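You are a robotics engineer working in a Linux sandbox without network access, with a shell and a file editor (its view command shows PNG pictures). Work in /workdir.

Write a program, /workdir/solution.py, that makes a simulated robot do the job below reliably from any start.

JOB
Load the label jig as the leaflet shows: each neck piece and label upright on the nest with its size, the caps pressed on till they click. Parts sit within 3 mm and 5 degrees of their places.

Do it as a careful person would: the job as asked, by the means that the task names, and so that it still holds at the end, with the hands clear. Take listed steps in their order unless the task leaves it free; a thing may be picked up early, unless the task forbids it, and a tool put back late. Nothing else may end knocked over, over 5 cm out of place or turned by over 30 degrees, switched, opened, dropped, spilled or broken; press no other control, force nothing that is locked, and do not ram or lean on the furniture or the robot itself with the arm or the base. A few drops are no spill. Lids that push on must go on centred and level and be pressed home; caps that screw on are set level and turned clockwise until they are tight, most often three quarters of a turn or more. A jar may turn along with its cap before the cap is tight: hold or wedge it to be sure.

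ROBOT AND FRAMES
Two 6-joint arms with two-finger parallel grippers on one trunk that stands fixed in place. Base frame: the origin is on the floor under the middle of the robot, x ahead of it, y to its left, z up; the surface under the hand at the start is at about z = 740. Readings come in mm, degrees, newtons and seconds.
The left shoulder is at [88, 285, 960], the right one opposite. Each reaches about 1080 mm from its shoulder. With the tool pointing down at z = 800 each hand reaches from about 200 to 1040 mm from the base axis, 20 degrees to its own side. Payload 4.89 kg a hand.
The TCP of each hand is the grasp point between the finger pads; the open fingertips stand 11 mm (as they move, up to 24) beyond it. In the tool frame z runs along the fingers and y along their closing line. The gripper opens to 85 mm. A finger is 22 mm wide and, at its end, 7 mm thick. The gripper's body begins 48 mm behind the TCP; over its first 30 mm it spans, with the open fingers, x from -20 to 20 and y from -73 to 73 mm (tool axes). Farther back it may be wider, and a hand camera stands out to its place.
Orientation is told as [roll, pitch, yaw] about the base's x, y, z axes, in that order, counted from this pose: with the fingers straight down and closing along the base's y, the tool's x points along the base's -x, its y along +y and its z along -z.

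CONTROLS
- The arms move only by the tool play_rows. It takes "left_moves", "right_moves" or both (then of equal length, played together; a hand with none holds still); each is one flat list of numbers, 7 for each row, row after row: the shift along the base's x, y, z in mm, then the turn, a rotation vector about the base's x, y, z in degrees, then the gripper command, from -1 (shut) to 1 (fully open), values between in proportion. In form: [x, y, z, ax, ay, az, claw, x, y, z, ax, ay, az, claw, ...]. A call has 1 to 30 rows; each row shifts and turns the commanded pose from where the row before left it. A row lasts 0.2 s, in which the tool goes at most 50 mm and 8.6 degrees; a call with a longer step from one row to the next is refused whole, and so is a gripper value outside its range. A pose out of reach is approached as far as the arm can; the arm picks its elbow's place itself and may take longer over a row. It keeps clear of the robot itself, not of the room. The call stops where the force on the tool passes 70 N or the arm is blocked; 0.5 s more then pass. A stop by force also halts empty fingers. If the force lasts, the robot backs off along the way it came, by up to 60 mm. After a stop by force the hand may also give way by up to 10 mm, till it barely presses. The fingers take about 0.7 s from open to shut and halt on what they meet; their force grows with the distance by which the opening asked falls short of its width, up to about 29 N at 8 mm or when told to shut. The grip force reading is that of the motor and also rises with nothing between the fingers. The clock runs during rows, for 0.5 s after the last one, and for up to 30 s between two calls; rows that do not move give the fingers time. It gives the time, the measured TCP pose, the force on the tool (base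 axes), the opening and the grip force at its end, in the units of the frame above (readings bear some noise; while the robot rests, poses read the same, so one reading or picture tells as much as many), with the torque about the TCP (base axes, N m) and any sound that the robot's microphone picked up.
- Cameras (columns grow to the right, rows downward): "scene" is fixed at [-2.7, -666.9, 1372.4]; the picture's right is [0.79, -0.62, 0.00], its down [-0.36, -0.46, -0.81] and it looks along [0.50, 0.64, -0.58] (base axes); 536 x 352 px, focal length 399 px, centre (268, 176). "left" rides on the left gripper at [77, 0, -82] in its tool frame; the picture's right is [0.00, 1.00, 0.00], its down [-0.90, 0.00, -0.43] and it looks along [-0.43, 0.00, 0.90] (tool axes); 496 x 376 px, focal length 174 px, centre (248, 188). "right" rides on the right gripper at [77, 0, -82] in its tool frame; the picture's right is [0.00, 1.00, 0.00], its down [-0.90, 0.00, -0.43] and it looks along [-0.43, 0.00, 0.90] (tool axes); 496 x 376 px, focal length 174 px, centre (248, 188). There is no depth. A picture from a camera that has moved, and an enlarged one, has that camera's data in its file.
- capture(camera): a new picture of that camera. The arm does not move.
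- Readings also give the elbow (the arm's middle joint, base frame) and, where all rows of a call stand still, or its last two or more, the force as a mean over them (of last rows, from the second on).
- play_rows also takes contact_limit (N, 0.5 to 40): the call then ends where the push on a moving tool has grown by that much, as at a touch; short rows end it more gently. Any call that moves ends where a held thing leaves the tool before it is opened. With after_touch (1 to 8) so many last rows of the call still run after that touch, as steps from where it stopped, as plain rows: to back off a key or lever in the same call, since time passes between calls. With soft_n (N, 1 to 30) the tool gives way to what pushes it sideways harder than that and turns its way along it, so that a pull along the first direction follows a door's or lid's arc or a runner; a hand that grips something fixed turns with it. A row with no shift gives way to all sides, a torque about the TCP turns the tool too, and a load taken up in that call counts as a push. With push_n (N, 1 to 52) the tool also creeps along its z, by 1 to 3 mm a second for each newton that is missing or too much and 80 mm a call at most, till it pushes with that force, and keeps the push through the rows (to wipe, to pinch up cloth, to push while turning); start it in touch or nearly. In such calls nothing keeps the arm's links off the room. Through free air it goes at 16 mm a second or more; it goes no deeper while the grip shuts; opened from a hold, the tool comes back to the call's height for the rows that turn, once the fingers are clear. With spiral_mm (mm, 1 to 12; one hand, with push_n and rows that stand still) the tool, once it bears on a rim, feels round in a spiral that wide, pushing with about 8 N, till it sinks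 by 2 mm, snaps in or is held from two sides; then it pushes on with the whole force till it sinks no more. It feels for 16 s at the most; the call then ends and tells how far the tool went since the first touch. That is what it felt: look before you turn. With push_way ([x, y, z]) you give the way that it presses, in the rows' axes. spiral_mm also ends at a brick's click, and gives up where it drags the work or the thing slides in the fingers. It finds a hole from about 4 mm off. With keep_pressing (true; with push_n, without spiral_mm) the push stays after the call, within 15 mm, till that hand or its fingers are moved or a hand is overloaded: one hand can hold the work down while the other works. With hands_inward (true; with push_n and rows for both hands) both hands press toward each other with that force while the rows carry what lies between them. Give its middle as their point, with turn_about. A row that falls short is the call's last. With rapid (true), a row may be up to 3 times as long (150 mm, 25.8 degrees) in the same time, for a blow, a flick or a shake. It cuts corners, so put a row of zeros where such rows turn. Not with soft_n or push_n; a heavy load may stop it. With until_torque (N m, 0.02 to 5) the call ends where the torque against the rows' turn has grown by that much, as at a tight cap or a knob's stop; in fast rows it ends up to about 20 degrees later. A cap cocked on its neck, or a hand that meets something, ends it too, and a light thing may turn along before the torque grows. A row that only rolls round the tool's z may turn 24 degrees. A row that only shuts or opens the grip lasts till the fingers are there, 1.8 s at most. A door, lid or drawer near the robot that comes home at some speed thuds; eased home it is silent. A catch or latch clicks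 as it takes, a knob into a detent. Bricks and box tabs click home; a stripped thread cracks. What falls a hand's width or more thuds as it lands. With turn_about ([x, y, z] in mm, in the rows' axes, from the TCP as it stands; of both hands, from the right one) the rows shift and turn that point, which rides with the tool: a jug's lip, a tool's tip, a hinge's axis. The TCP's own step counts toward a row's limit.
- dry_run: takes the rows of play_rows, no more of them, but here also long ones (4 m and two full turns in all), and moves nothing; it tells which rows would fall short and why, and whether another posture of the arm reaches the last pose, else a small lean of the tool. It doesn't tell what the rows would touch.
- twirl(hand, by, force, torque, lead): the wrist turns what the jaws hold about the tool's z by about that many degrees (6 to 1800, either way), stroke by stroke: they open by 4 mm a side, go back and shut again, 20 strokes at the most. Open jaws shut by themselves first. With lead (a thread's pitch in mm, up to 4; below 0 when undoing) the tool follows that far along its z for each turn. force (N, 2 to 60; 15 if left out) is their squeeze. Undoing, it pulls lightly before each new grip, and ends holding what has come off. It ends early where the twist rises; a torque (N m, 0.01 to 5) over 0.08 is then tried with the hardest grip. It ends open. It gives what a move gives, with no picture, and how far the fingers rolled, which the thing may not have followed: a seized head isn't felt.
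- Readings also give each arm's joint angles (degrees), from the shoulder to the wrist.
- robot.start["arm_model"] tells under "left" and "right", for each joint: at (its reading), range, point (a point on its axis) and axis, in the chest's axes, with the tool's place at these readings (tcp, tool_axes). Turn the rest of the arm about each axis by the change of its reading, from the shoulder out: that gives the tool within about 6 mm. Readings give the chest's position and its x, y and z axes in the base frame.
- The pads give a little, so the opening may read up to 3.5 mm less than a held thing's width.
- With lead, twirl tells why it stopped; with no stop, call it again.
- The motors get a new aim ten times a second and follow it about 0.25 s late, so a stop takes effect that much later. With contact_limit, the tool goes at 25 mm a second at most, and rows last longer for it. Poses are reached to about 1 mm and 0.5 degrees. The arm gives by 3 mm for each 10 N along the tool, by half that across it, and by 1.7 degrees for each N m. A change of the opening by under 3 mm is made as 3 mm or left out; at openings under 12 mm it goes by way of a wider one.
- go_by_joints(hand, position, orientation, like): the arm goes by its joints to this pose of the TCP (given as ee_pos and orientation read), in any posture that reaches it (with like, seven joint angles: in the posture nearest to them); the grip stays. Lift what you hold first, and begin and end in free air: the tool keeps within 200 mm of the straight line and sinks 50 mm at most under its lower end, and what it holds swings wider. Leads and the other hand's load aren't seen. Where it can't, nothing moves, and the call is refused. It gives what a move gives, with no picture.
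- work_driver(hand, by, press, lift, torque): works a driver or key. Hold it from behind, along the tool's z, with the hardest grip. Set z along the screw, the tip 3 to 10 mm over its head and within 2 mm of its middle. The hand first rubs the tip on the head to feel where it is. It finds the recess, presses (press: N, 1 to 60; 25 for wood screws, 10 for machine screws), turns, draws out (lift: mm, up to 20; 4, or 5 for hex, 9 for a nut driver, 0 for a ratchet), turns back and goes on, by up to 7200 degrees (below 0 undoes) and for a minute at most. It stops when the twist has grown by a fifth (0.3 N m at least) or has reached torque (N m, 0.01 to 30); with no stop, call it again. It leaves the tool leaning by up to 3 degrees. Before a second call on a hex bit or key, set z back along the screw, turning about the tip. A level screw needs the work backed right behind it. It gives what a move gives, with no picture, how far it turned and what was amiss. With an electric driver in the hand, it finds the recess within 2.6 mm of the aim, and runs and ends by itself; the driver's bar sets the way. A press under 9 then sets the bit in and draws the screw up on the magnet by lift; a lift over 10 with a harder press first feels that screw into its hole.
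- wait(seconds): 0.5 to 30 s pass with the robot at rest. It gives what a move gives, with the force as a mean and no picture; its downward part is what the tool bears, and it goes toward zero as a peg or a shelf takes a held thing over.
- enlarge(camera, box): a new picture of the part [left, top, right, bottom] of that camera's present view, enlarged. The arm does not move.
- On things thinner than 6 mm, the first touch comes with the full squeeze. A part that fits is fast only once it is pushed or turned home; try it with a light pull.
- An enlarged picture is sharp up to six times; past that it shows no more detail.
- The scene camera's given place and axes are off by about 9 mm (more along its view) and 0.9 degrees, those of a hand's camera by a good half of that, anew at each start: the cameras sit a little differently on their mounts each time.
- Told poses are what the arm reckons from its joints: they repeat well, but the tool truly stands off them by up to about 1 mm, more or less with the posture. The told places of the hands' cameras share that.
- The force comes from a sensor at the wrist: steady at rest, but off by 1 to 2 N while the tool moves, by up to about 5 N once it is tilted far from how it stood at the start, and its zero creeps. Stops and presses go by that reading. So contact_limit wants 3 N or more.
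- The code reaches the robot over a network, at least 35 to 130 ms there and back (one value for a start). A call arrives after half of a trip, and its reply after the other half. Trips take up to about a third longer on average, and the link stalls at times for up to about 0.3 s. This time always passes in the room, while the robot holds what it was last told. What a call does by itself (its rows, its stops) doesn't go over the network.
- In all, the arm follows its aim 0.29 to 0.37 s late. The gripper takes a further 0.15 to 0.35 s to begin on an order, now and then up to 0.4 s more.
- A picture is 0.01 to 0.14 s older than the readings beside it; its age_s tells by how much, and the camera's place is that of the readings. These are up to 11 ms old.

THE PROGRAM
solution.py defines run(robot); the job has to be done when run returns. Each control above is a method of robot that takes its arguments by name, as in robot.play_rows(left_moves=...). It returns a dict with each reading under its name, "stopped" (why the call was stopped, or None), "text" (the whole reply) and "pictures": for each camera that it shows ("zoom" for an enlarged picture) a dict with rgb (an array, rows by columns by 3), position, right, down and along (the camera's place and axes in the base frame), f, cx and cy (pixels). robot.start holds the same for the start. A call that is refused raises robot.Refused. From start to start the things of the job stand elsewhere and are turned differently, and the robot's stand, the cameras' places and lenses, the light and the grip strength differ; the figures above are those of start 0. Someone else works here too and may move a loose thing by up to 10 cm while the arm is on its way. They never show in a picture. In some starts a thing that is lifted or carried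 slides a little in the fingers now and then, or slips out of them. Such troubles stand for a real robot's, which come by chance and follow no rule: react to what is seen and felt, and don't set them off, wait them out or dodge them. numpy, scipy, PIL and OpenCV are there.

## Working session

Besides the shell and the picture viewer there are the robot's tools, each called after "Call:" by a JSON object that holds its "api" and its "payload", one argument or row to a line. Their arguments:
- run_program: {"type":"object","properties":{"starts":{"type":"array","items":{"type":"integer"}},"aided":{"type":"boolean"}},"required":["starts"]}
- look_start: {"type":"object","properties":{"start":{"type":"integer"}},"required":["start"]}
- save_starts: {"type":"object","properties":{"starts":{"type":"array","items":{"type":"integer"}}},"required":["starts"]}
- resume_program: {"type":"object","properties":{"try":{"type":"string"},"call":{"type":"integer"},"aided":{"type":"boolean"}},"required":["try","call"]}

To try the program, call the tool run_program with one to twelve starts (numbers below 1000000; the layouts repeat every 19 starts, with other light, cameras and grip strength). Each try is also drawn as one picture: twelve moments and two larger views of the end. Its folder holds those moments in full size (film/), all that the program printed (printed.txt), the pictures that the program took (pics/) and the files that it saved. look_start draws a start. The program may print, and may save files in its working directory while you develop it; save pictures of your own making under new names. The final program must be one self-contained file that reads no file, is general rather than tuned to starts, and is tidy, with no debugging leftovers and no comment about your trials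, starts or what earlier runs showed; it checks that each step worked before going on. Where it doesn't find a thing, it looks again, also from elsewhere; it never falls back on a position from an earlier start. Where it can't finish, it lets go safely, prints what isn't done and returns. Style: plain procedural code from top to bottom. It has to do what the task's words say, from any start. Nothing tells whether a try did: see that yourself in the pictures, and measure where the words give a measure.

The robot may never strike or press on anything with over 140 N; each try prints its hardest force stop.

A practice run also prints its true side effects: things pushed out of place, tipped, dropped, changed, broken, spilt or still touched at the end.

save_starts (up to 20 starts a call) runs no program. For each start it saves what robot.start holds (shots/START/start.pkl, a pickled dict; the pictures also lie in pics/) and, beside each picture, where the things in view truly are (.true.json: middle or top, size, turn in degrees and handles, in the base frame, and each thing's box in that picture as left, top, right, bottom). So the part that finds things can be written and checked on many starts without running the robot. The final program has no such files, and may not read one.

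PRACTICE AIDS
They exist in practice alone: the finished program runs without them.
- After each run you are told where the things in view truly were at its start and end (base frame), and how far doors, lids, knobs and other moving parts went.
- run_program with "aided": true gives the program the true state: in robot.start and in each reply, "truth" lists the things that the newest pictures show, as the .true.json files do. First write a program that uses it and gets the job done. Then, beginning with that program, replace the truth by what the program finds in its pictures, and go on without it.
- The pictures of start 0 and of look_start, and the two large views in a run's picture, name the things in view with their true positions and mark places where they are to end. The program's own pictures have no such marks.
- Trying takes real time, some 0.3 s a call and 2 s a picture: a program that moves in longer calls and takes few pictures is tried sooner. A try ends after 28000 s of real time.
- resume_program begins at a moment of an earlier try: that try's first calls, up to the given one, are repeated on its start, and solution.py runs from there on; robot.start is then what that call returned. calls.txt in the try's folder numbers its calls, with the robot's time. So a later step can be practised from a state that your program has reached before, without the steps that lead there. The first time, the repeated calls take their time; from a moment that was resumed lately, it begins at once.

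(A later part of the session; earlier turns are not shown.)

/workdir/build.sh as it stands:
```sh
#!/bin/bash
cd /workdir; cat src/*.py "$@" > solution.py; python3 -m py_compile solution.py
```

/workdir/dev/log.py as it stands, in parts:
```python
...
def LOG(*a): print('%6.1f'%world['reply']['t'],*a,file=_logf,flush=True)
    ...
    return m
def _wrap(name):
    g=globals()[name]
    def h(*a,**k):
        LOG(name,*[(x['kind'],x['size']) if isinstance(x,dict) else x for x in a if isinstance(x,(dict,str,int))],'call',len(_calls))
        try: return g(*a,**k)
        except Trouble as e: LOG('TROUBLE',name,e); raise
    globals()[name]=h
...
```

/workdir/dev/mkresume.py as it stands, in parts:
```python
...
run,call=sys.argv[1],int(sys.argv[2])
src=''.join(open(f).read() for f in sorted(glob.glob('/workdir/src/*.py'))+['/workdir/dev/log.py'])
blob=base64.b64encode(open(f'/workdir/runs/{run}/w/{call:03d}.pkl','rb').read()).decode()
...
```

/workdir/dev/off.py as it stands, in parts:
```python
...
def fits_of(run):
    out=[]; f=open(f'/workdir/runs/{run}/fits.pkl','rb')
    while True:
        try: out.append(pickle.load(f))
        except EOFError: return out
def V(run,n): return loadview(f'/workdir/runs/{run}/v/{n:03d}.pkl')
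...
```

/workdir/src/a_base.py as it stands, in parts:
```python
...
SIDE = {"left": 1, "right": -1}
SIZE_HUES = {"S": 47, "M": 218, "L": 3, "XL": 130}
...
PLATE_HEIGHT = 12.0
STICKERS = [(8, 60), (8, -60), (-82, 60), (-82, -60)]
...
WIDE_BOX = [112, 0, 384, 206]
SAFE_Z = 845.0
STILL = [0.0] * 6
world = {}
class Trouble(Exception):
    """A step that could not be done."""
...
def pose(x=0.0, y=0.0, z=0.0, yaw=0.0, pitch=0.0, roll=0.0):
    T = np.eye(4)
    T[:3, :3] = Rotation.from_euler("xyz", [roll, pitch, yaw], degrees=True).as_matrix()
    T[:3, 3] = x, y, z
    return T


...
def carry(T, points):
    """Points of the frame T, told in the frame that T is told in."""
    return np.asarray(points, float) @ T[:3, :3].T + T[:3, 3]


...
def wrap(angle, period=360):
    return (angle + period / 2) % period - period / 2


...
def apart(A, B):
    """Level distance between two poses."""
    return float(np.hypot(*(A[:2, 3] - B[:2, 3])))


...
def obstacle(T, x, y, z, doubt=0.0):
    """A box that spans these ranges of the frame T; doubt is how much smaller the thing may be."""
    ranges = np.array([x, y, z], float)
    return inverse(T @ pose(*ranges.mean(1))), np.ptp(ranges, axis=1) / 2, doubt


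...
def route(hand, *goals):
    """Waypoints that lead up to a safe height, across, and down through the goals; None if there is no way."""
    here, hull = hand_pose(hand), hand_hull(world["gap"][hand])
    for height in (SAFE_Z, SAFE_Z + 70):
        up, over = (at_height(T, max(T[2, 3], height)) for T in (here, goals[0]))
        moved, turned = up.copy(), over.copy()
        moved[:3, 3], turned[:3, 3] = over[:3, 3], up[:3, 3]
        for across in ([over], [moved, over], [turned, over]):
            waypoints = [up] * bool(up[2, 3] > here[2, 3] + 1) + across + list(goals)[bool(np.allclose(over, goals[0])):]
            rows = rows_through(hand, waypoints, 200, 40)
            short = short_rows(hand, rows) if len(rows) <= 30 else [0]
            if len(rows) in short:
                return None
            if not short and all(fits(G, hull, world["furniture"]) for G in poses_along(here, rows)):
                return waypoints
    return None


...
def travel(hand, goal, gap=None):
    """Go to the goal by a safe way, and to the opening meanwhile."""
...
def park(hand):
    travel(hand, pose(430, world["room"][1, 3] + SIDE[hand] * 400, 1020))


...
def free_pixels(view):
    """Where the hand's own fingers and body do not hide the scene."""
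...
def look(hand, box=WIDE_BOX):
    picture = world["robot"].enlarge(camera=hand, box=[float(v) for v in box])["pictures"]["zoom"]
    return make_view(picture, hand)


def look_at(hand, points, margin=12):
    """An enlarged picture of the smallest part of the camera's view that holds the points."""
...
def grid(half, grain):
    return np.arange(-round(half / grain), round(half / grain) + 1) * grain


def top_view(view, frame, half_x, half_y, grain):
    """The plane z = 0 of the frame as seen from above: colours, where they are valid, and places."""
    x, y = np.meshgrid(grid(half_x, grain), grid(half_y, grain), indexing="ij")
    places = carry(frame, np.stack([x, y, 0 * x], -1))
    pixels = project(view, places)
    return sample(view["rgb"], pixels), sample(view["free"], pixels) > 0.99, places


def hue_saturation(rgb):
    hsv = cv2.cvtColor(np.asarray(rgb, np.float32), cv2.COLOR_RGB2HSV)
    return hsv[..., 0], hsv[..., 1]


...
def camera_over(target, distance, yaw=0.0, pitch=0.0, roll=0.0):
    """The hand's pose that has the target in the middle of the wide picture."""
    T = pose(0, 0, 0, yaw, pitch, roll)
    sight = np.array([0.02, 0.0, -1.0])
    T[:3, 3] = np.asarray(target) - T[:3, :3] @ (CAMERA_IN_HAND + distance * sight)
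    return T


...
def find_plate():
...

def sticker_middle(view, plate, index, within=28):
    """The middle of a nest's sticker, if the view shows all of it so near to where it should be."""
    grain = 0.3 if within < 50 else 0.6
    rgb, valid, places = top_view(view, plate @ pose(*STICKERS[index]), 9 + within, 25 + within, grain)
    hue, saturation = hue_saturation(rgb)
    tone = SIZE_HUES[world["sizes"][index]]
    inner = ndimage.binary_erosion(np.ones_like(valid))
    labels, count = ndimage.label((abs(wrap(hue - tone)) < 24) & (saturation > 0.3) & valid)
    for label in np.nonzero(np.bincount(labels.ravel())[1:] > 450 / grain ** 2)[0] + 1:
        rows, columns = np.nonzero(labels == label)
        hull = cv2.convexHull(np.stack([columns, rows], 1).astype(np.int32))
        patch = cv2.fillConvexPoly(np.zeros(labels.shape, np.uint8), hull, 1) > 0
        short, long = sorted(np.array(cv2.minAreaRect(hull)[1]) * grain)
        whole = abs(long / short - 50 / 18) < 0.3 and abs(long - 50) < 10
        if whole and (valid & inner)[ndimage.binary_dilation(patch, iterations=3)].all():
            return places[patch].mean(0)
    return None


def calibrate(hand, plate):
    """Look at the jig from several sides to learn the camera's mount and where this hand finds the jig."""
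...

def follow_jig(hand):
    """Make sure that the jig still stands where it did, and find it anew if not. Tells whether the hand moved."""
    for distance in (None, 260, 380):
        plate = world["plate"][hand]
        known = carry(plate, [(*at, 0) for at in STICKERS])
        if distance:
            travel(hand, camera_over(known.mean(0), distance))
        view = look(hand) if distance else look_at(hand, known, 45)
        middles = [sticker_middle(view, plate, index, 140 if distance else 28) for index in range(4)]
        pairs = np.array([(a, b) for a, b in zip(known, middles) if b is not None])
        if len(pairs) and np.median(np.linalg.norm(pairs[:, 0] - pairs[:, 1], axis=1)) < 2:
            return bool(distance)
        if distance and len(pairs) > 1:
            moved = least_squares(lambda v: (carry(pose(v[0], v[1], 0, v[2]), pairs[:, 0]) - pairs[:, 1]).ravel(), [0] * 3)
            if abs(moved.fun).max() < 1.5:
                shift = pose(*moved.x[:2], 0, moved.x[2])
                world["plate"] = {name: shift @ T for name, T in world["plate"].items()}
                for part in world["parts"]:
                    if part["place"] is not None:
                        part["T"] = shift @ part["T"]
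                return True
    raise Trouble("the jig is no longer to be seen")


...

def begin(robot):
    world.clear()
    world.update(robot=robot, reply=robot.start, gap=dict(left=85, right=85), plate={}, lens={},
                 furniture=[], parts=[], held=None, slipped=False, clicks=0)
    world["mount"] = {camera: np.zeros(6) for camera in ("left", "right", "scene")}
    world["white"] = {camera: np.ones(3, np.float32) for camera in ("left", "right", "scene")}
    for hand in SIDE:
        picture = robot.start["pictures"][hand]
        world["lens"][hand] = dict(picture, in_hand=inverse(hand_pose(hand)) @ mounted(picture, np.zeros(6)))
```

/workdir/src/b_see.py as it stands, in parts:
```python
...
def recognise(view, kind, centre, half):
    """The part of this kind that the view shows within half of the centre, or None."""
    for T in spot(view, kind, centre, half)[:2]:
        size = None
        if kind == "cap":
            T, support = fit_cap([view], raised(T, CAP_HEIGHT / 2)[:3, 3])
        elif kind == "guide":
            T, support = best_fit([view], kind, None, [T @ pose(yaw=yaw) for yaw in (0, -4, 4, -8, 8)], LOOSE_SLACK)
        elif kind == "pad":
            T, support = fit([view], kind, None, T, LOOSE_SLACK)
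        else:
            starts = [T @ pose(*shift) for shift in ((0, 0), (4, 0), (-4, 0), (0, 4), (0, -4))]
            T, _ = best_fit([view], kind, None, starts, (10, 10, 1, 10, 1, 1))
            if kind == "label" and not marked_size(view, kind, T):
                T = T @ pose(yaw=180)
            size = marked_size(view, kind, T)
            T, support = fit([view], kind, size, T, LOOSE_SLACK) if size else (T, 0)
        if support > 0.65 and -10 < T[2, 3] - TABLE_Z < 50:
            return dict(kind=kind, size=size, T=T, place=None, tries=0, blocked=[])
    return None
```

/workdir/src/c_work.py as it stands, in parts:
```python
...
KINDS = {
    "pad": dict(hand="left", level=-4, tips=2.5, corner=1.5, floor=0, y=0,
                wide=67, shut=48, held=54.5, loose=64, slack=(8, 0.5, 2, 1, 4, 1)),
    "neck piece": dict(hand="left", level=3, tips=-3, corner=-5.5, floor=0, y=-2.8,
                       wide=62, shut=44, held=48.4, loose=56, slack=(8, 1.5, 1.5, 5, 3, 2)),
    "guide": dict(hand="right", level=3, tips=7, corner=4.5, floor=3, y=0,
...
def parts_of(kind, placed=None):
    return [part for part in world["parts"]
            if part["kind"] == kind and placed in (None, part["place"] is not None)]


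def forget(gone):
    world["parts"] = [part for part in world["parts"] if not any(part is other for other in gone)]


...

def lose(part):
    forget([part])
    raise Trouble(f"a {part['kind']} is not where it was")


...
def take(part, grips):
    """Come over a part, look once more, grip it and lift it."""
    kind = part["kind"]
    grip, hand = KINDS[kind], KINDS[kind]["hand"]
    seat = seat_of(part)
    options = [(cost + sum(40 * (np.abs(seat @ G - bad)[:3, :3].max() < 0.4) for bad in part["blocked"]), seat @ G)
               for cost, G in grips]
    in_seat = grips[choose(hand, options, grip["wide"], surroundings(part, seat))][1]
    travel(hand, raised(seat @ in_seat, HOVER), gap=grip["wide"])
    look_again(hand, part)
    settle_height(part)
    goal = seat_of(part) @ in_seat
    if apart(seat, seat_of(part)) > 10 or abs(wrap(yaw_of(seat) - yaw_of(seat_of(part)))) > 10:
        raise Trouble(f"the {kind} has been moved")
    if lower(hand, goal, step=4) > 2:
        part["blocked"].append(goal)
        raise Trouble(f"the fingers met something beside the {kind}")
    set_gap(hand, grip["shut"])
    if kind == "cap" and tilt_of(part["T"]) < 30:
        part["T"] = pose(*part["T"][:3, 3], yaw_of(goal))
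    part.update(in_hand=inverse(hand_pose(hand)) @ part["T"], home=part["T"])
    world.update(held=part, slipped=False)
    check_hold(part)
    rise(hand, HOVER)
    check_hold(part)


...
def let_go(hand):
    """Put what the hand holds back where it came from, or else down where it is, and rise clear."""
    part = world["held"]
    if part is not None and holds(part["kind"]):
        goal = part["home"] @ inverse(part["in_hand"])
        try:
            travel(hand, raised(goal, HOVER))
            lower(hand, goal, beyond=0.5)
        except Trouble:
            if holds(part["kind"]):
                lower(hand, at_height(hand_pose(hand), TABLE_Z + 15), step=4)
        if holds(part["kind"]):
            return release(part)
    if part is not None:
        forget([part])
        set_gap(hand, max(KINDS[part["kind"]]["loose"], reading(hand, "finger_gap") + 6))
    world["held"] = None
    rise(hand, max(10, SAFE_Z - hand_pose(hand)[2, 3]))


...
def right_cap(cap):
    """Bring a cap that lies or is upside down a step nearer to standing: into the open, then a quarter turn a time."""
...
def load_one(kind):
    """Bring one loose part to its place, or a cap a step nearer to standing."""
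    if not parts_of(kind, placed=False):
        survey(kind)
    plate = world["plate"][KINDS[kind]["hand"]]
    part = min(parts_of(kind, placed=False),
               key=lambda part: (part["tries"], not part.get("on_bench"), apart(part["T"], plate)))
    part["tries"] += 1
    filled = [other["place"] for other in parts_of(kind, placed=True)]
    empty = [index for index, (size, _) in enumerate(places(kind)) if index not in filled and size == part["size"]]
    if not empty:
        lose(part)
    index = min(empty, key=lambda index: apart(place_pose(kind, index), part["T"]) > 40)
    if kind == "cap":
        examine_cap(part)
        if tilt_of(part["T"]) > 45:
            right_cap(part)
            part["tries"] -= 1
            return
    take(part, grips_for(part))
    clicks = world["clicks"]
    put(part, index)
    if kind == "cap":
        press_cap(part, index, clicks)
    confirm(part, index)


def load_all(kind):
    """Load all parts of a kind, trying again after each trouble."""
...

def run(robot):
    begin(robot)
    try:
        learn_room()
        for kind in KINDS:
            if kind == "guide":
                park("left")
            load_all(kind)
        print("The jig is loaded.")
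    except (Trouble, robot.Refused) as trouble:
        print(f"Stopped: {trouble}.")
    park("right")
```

View /workdir/m1.png

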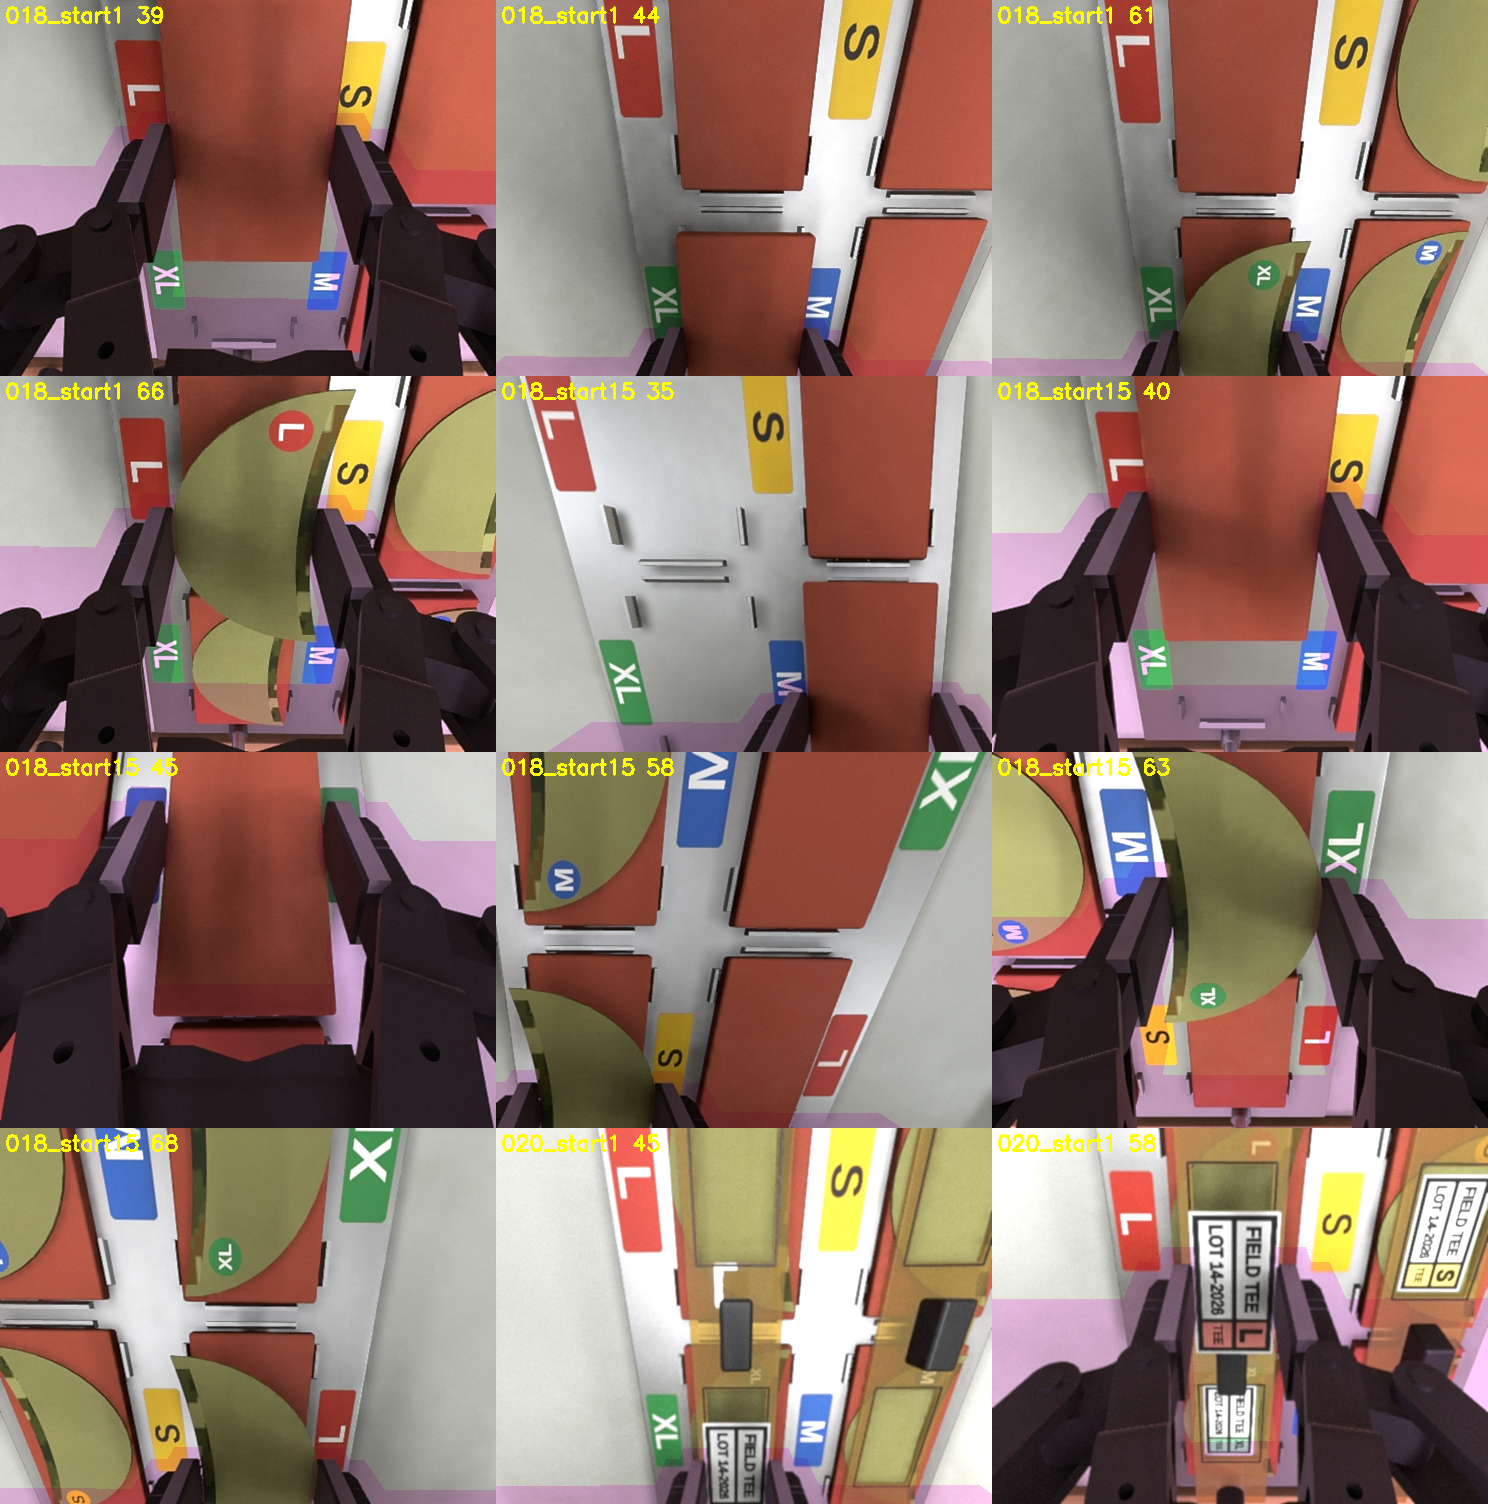

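```bash
cd /workdir && python3 - <<'EOF'
p='src/a_base.py'; s=open(p).read()
a=s.index("def follow_jig(hand):"); b=s.index("def begin(robot):")
s=s[:a]+'''def jig_in_place(view, plate):
    """Whether the view shows a corner of a sticker just where it should be."""
    x, y = np.meshgrid(grid(5.5, 0.5), grid(5.5, 0.5), indexing="ij")
    for index, side, end in itertools.product(range(4), (-1, 1), (-1, 1)):
        rgb, valid, _ = top_view(view, plate @ pose(*STICKERS[index]) @ pose(9 * side, 25 * end), 5.5, 5.5, 0.5)
        coloured, outward = has_colour(rgb, index), np.maximum(x * side, y * end)
        if valid.all() and coloured[outward < -1.2].mean() > 0.9 and coloured[outward > 1.2].mean() < 0.04:
            return True
    return False


def follow_jig(hand):
    """Make sure that the jig still stands where it did, and find it anew if not. Tells whether the hand moved."""
    plate = world["plate"][hand]
    known = carry(plate, [(*at, 0) for at in STICKERS])
    if jig_in_place(look_at(hand, known, 45), plate):
        return False
    for aside, distance in ((0, 260), (-110, 320), (110, 320), (0, 400)):
        travel(hand, camera_over(known.mean(0) + [0, aside, 0], distance))
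        view = look(hand)
        middles = [sticker_middle(view, plate, index, 140) for index in range(4)]
        pairs = np.array([(a, b) for a, b in zip(known, middles) if b is not None])
        if len(pairs) < 2:
            continue
        moved = least_squares(lambda v: (carry(pose(*v[:2], 0, v[2]), pairs[:, 0]) - pairs[:, 1]).ravel(), [0] * 3)
        if abs(moved.fun).max() < 1:
            if abs(pairs[:, 0] - pairs[:, 1]).max() > 1.2:
                shift = pose(*moved.x[:2], 0, moved.x[2])
                world["plate"] = {name: shift @ T for name, T in world["plate"].items()}
                for part in world["parts"]:
                    if part["place"] is not None:
                        part["T"] = shift @ part["T"]
            return True
    raise Trouble("the jig is no longer to be seen")


def learn_room():
    """Find the jig, mark out what stands round it, and calibrate both hands."""
    room, world["sizes"] = find_plate()
    stand = room @ pose(150, 0, -PLATE_HEIGHT, pitch=30)
    world.update(room=room, furniture=[obstacle(stand, (0, 100), (-330, 330), (0, 70), 32),
                                       obstacle(stand, (0, 100), (-330, 330), (70, 290), 12),
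                                       obstacle(room, (-5, 150), (-700, -420), (-12, 65), 12),
                                       obstacle(room, (155, 450), (-700, -395), (-12, 130), 12)])
    for _ in range(3):
        try:
            for hand, other in (("right", "left"), ("left", "right")):
                park(other)
                calibrate(hand, room)
            if apart(*world["plate"].values()) < 5:
                return
        except Trouble as trouble:
            print(f"Trying again: {trouble}.")
        room, world["sizes"] = find_plate()
    raise Trouble("the jig could not be measured")


'''+s[b:]
s=s.replace('''def sticker_middle(view, plate, index, within=28):''','''def has_colour(rgb, index):
    """Which pixels have the colour of a nest's sticker."""
    hue, saturation = hue_saturation(rgb)
    return (abs(wrap(hue - SIZE_HUES[world["sizes"][index]])) < 24) & (saturation > 0.3)


def sticker_middle(view, plate, index, within=28):''')
s=s.replace('''    hue, saturation = hue_saturation(rgb)
    tone = SIZE_HUES[world["sizes"][index]]
    inner''','''    inner''')
s=s.replace("ndimage.label((abs(wrap(hue - tone)) < 24) & (saturation > 0.3) & valid)","ndimage.label(has_colour(rgb, index) & valid)")
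s=s.replace("SAFE_Z = 845.0","SAFE_Z = 826.0")
s=s.replace("""    for height in (SAFE_Z, SAFE_Z + 70):
""","""    long_load = world["held"] is not None and world["held"]["kind"] == "guide"
    for height in (SAFE_Z + 24 * long_load, SAFE_Z + 90):
""")
s=s.replace("furniture=[], parts=[], held=None,","furniture=[], parts=[], tried=[], blocked=[], held=None,")
open(p,'w').write(s)

p='src/b_see.py'; s=open(p).read()
s=s.replace("T=T, place=None, tries=0, blocked=[])","T=T, place=None)")
open(p,'w').write(s)

p='src/c_work.py'; s=open(p).read()
s=s.replace('''def lose(part):
    forget([part])
    raise Trouble(f"a {part['kind']} is not where it was")
''','''def lose(part, how="is not where it was"):
    """Give a part up for lost, so that all loose ones of its kind are looked for anew."""
    forget([part, *parts_of(part["kind"], placed=False)])
    raise Trouble(f"a {part['kind']} {how}")
''')
s=s.replace('''        forget([part])
        raise Trouble(f"the {part['kind']} is not in the fingers")
''','''        lose(part, "is not in the fingers")
''')
s=s.replace('''    options = [(cost + sum(40 * (np.abs(seat @ G - bad)[:3, :3].max() < 0.4) for bad in part["blocked"]), seat @ G)
               for cost, G in grips]
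''','''    blocked = [bad for bad in world["blocked"] if apart(bad, seat) < 40]
    options = [(cost + sum(40 * (abs(seat @ G - bad)[:3, :3].max() < 0.4) for bad in blocked), seat @ G)
               for cost, G in grips]
''')
s=s.replace('part["blocked"].append(goal)','world["blocked"].append(goal)')
s=s.replace('''    part = min(parts_of(kind, placed=False),
               key=lambda part: (part["tries"], not part.get("on_bench"), apart(part["T"], plate)))
    part["tries"] += 1
''','''    part = min(parts_of(kind, placed=False), key=lambda part: (
        not part.get("on_bench"), sum(apart(part["T"], T) < 20 for T in world["tried"]), apart(part["T"], plate)))
    world["tried"].append(part["T"])
''')
s=s.replace('''            right_cap(part)
            part["tries"] -= 1
            return
''','''            return right_cap(part)
''')
s=s.replace('''    if part is not None:
        forget([part])
''','''    if part is not None:
        forget([part, *parts_of(part["kind"], placed=False)])
''')
a=s.index("def run(robot):")
s=s[:a]+'''def run(robot):
    begin(robot)
    undone = list(KINDS)
    try:
        learn_room()
        for kind in KINDS:
            if kind == "guide":
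                park("left")
            load_all(kind)
            undone.remove(kind)
    except (Trouble, robot.Refused) as trouble:
        print(f"Stopped: {trouble}.")
    for hand in SIDE:
        try:
            if world["held"] is not None and KINDS[world["held"]["kind"]]["hand"] == hand:
                let_go(hand)
            park(hand)
        except (Trouble, robot.Refused) as trouble:
            print(f"The {hand} hand is not parked: {trouble}.")
    print("Not done: " + ", ".join(kind + "s" for kind in undone) + "." if undone else "The jig is loaded.")
'''
open(p,'w').write(s)
p='src/a_base.py'; s=open(p).read()
s=s.replace("world.update(robot=robot, reply=robot.start, gap=dict(left=85, right=85), plate={}, lens={},","world.update(robot=robot, reply=robot.start, gap=dict(left=85, right=85), room=pose(), plate={}, lens={},")
open(p,'w').write(s)
p='dev/log.py'; s=open(p).read()
s=s.replace("def _wrap(name):","""_jip=jig_in_place
def jig_in_place(v,p):
    r=_jip(v,p)
    if not r: LOG('   jig not confirmed',v['n'])
    return r
def _wrap(name):""")
open(p,'w').write(s)
EOF
python3 - <<'EOF'
exec(open('/workdir/dev/off.py').read())
world['sizes']=['S','M','L','XL']
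for run in ('018_start1','018_start15','020_start1'):
    F=fits_of(run); used={n for f in F for n in f['views']}
    for f in F:
        if f['who']=='measure_in_hand' and not(f['kind']=='cap' and run[:3]=='018'):
            n=f['views'][0]-1
            if n in used: continue
            if n-1 not in used and n>22+(-22 if run[:3]=='020' else 0): n-=1
            v=V(run,n); v['free']=free_pixels(v)
            print(n,''.join('Y' if jig_in_place(v,v['plate']@pose(*d)) else '-' for d in ((0,0),(1,0),(-1,0),(0,1),(0,-1),(2.2,0),(-2.2,0),(0,2.2),(0,-2.2),(4,0),(0,4))),end=' | ')
EOF
```

```text
31 YYYYY-Y---- | 35 YYYYY-Y---- | 39 YYYYYY---Y- | 44 YYYYYYY--Y- | 53 YYYYY------ | 57 YYYYY-YY--- | 61 YYYYYY----- | 66 YYYYY------ | 79 YYYYY------ | 83 YYYYY------ | 31 YYYYY-Y---- | 35 YYYYY-Y-Y-- | 40 YYYYYYY--Y- | 45 ----------- | 54 YYYYY-YYY-- | 58 YYYYY------ | 63 YYYYY-YY--- | 68 YYYYY------ | 81 YYYYYY--Y-- | 85 YYYYY------ | 16 YYYYY------ | 23 YYYYY-Y-Y-- | 30 YYYYY------ | 37 YYYYYYYYY-- | 45 YYYYY-Y---- | 50 YYYYY------ | 54 YYYYY------ | 58 YYYYY------ | 
```

```bash
cd /workdir && ./build.sh dev/log.py && cat > dev/sum.py <<'EOF'
# usage: sum.py run-prefix : short digest of the logs
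import sys,glob,re
for d in sorted(glob.glob(f'/workdir/runs/{sys.argv[1]}*')):
    L=open(d+'/log.txt').read().split('\n'); print('##',d.split('/')[-1],L[-2][:7])
    for i,l in enumerate(L):
        f=l.split()
        odd='TROUBLE' in l or 'left the tool' in l or 'jig not' in l or ('play' in l and 'push_n' not in l)
        if 'measure_in_hand' in l and '| d' in l:
            d=list(map(float,l.split('| d')[1].split('|')[0].split())); s=float(f[-1])
            odd|=max(map(abs,d[:3]))>2.2 or max(map(abs,d[3:]))>2.5 or s<.7
        if 'fit confirm' in l:
            d=list(map(float,l.split('| d')[1].split('|')[0].split())); s=float(f[-1])
            odd|=(d[0]**2+d[1]**2)**.5>1.5 or abs(d[2])>1.5 or max(map(abs,d[3:]))>2.2 or s<.62
        if 'look_again' in l and '| d' in l: odd|=float(f[-1])<.7
        if len(f)>1 and f[1]=='lower': odd|=abs(float(l.split('->')[1].split()[0]))>2.1
        if "push_n': 40" in l or "push_n': 51" in l: odd=True
        if odd: print(l[:165])
EOF
```

```text
(no output)
```

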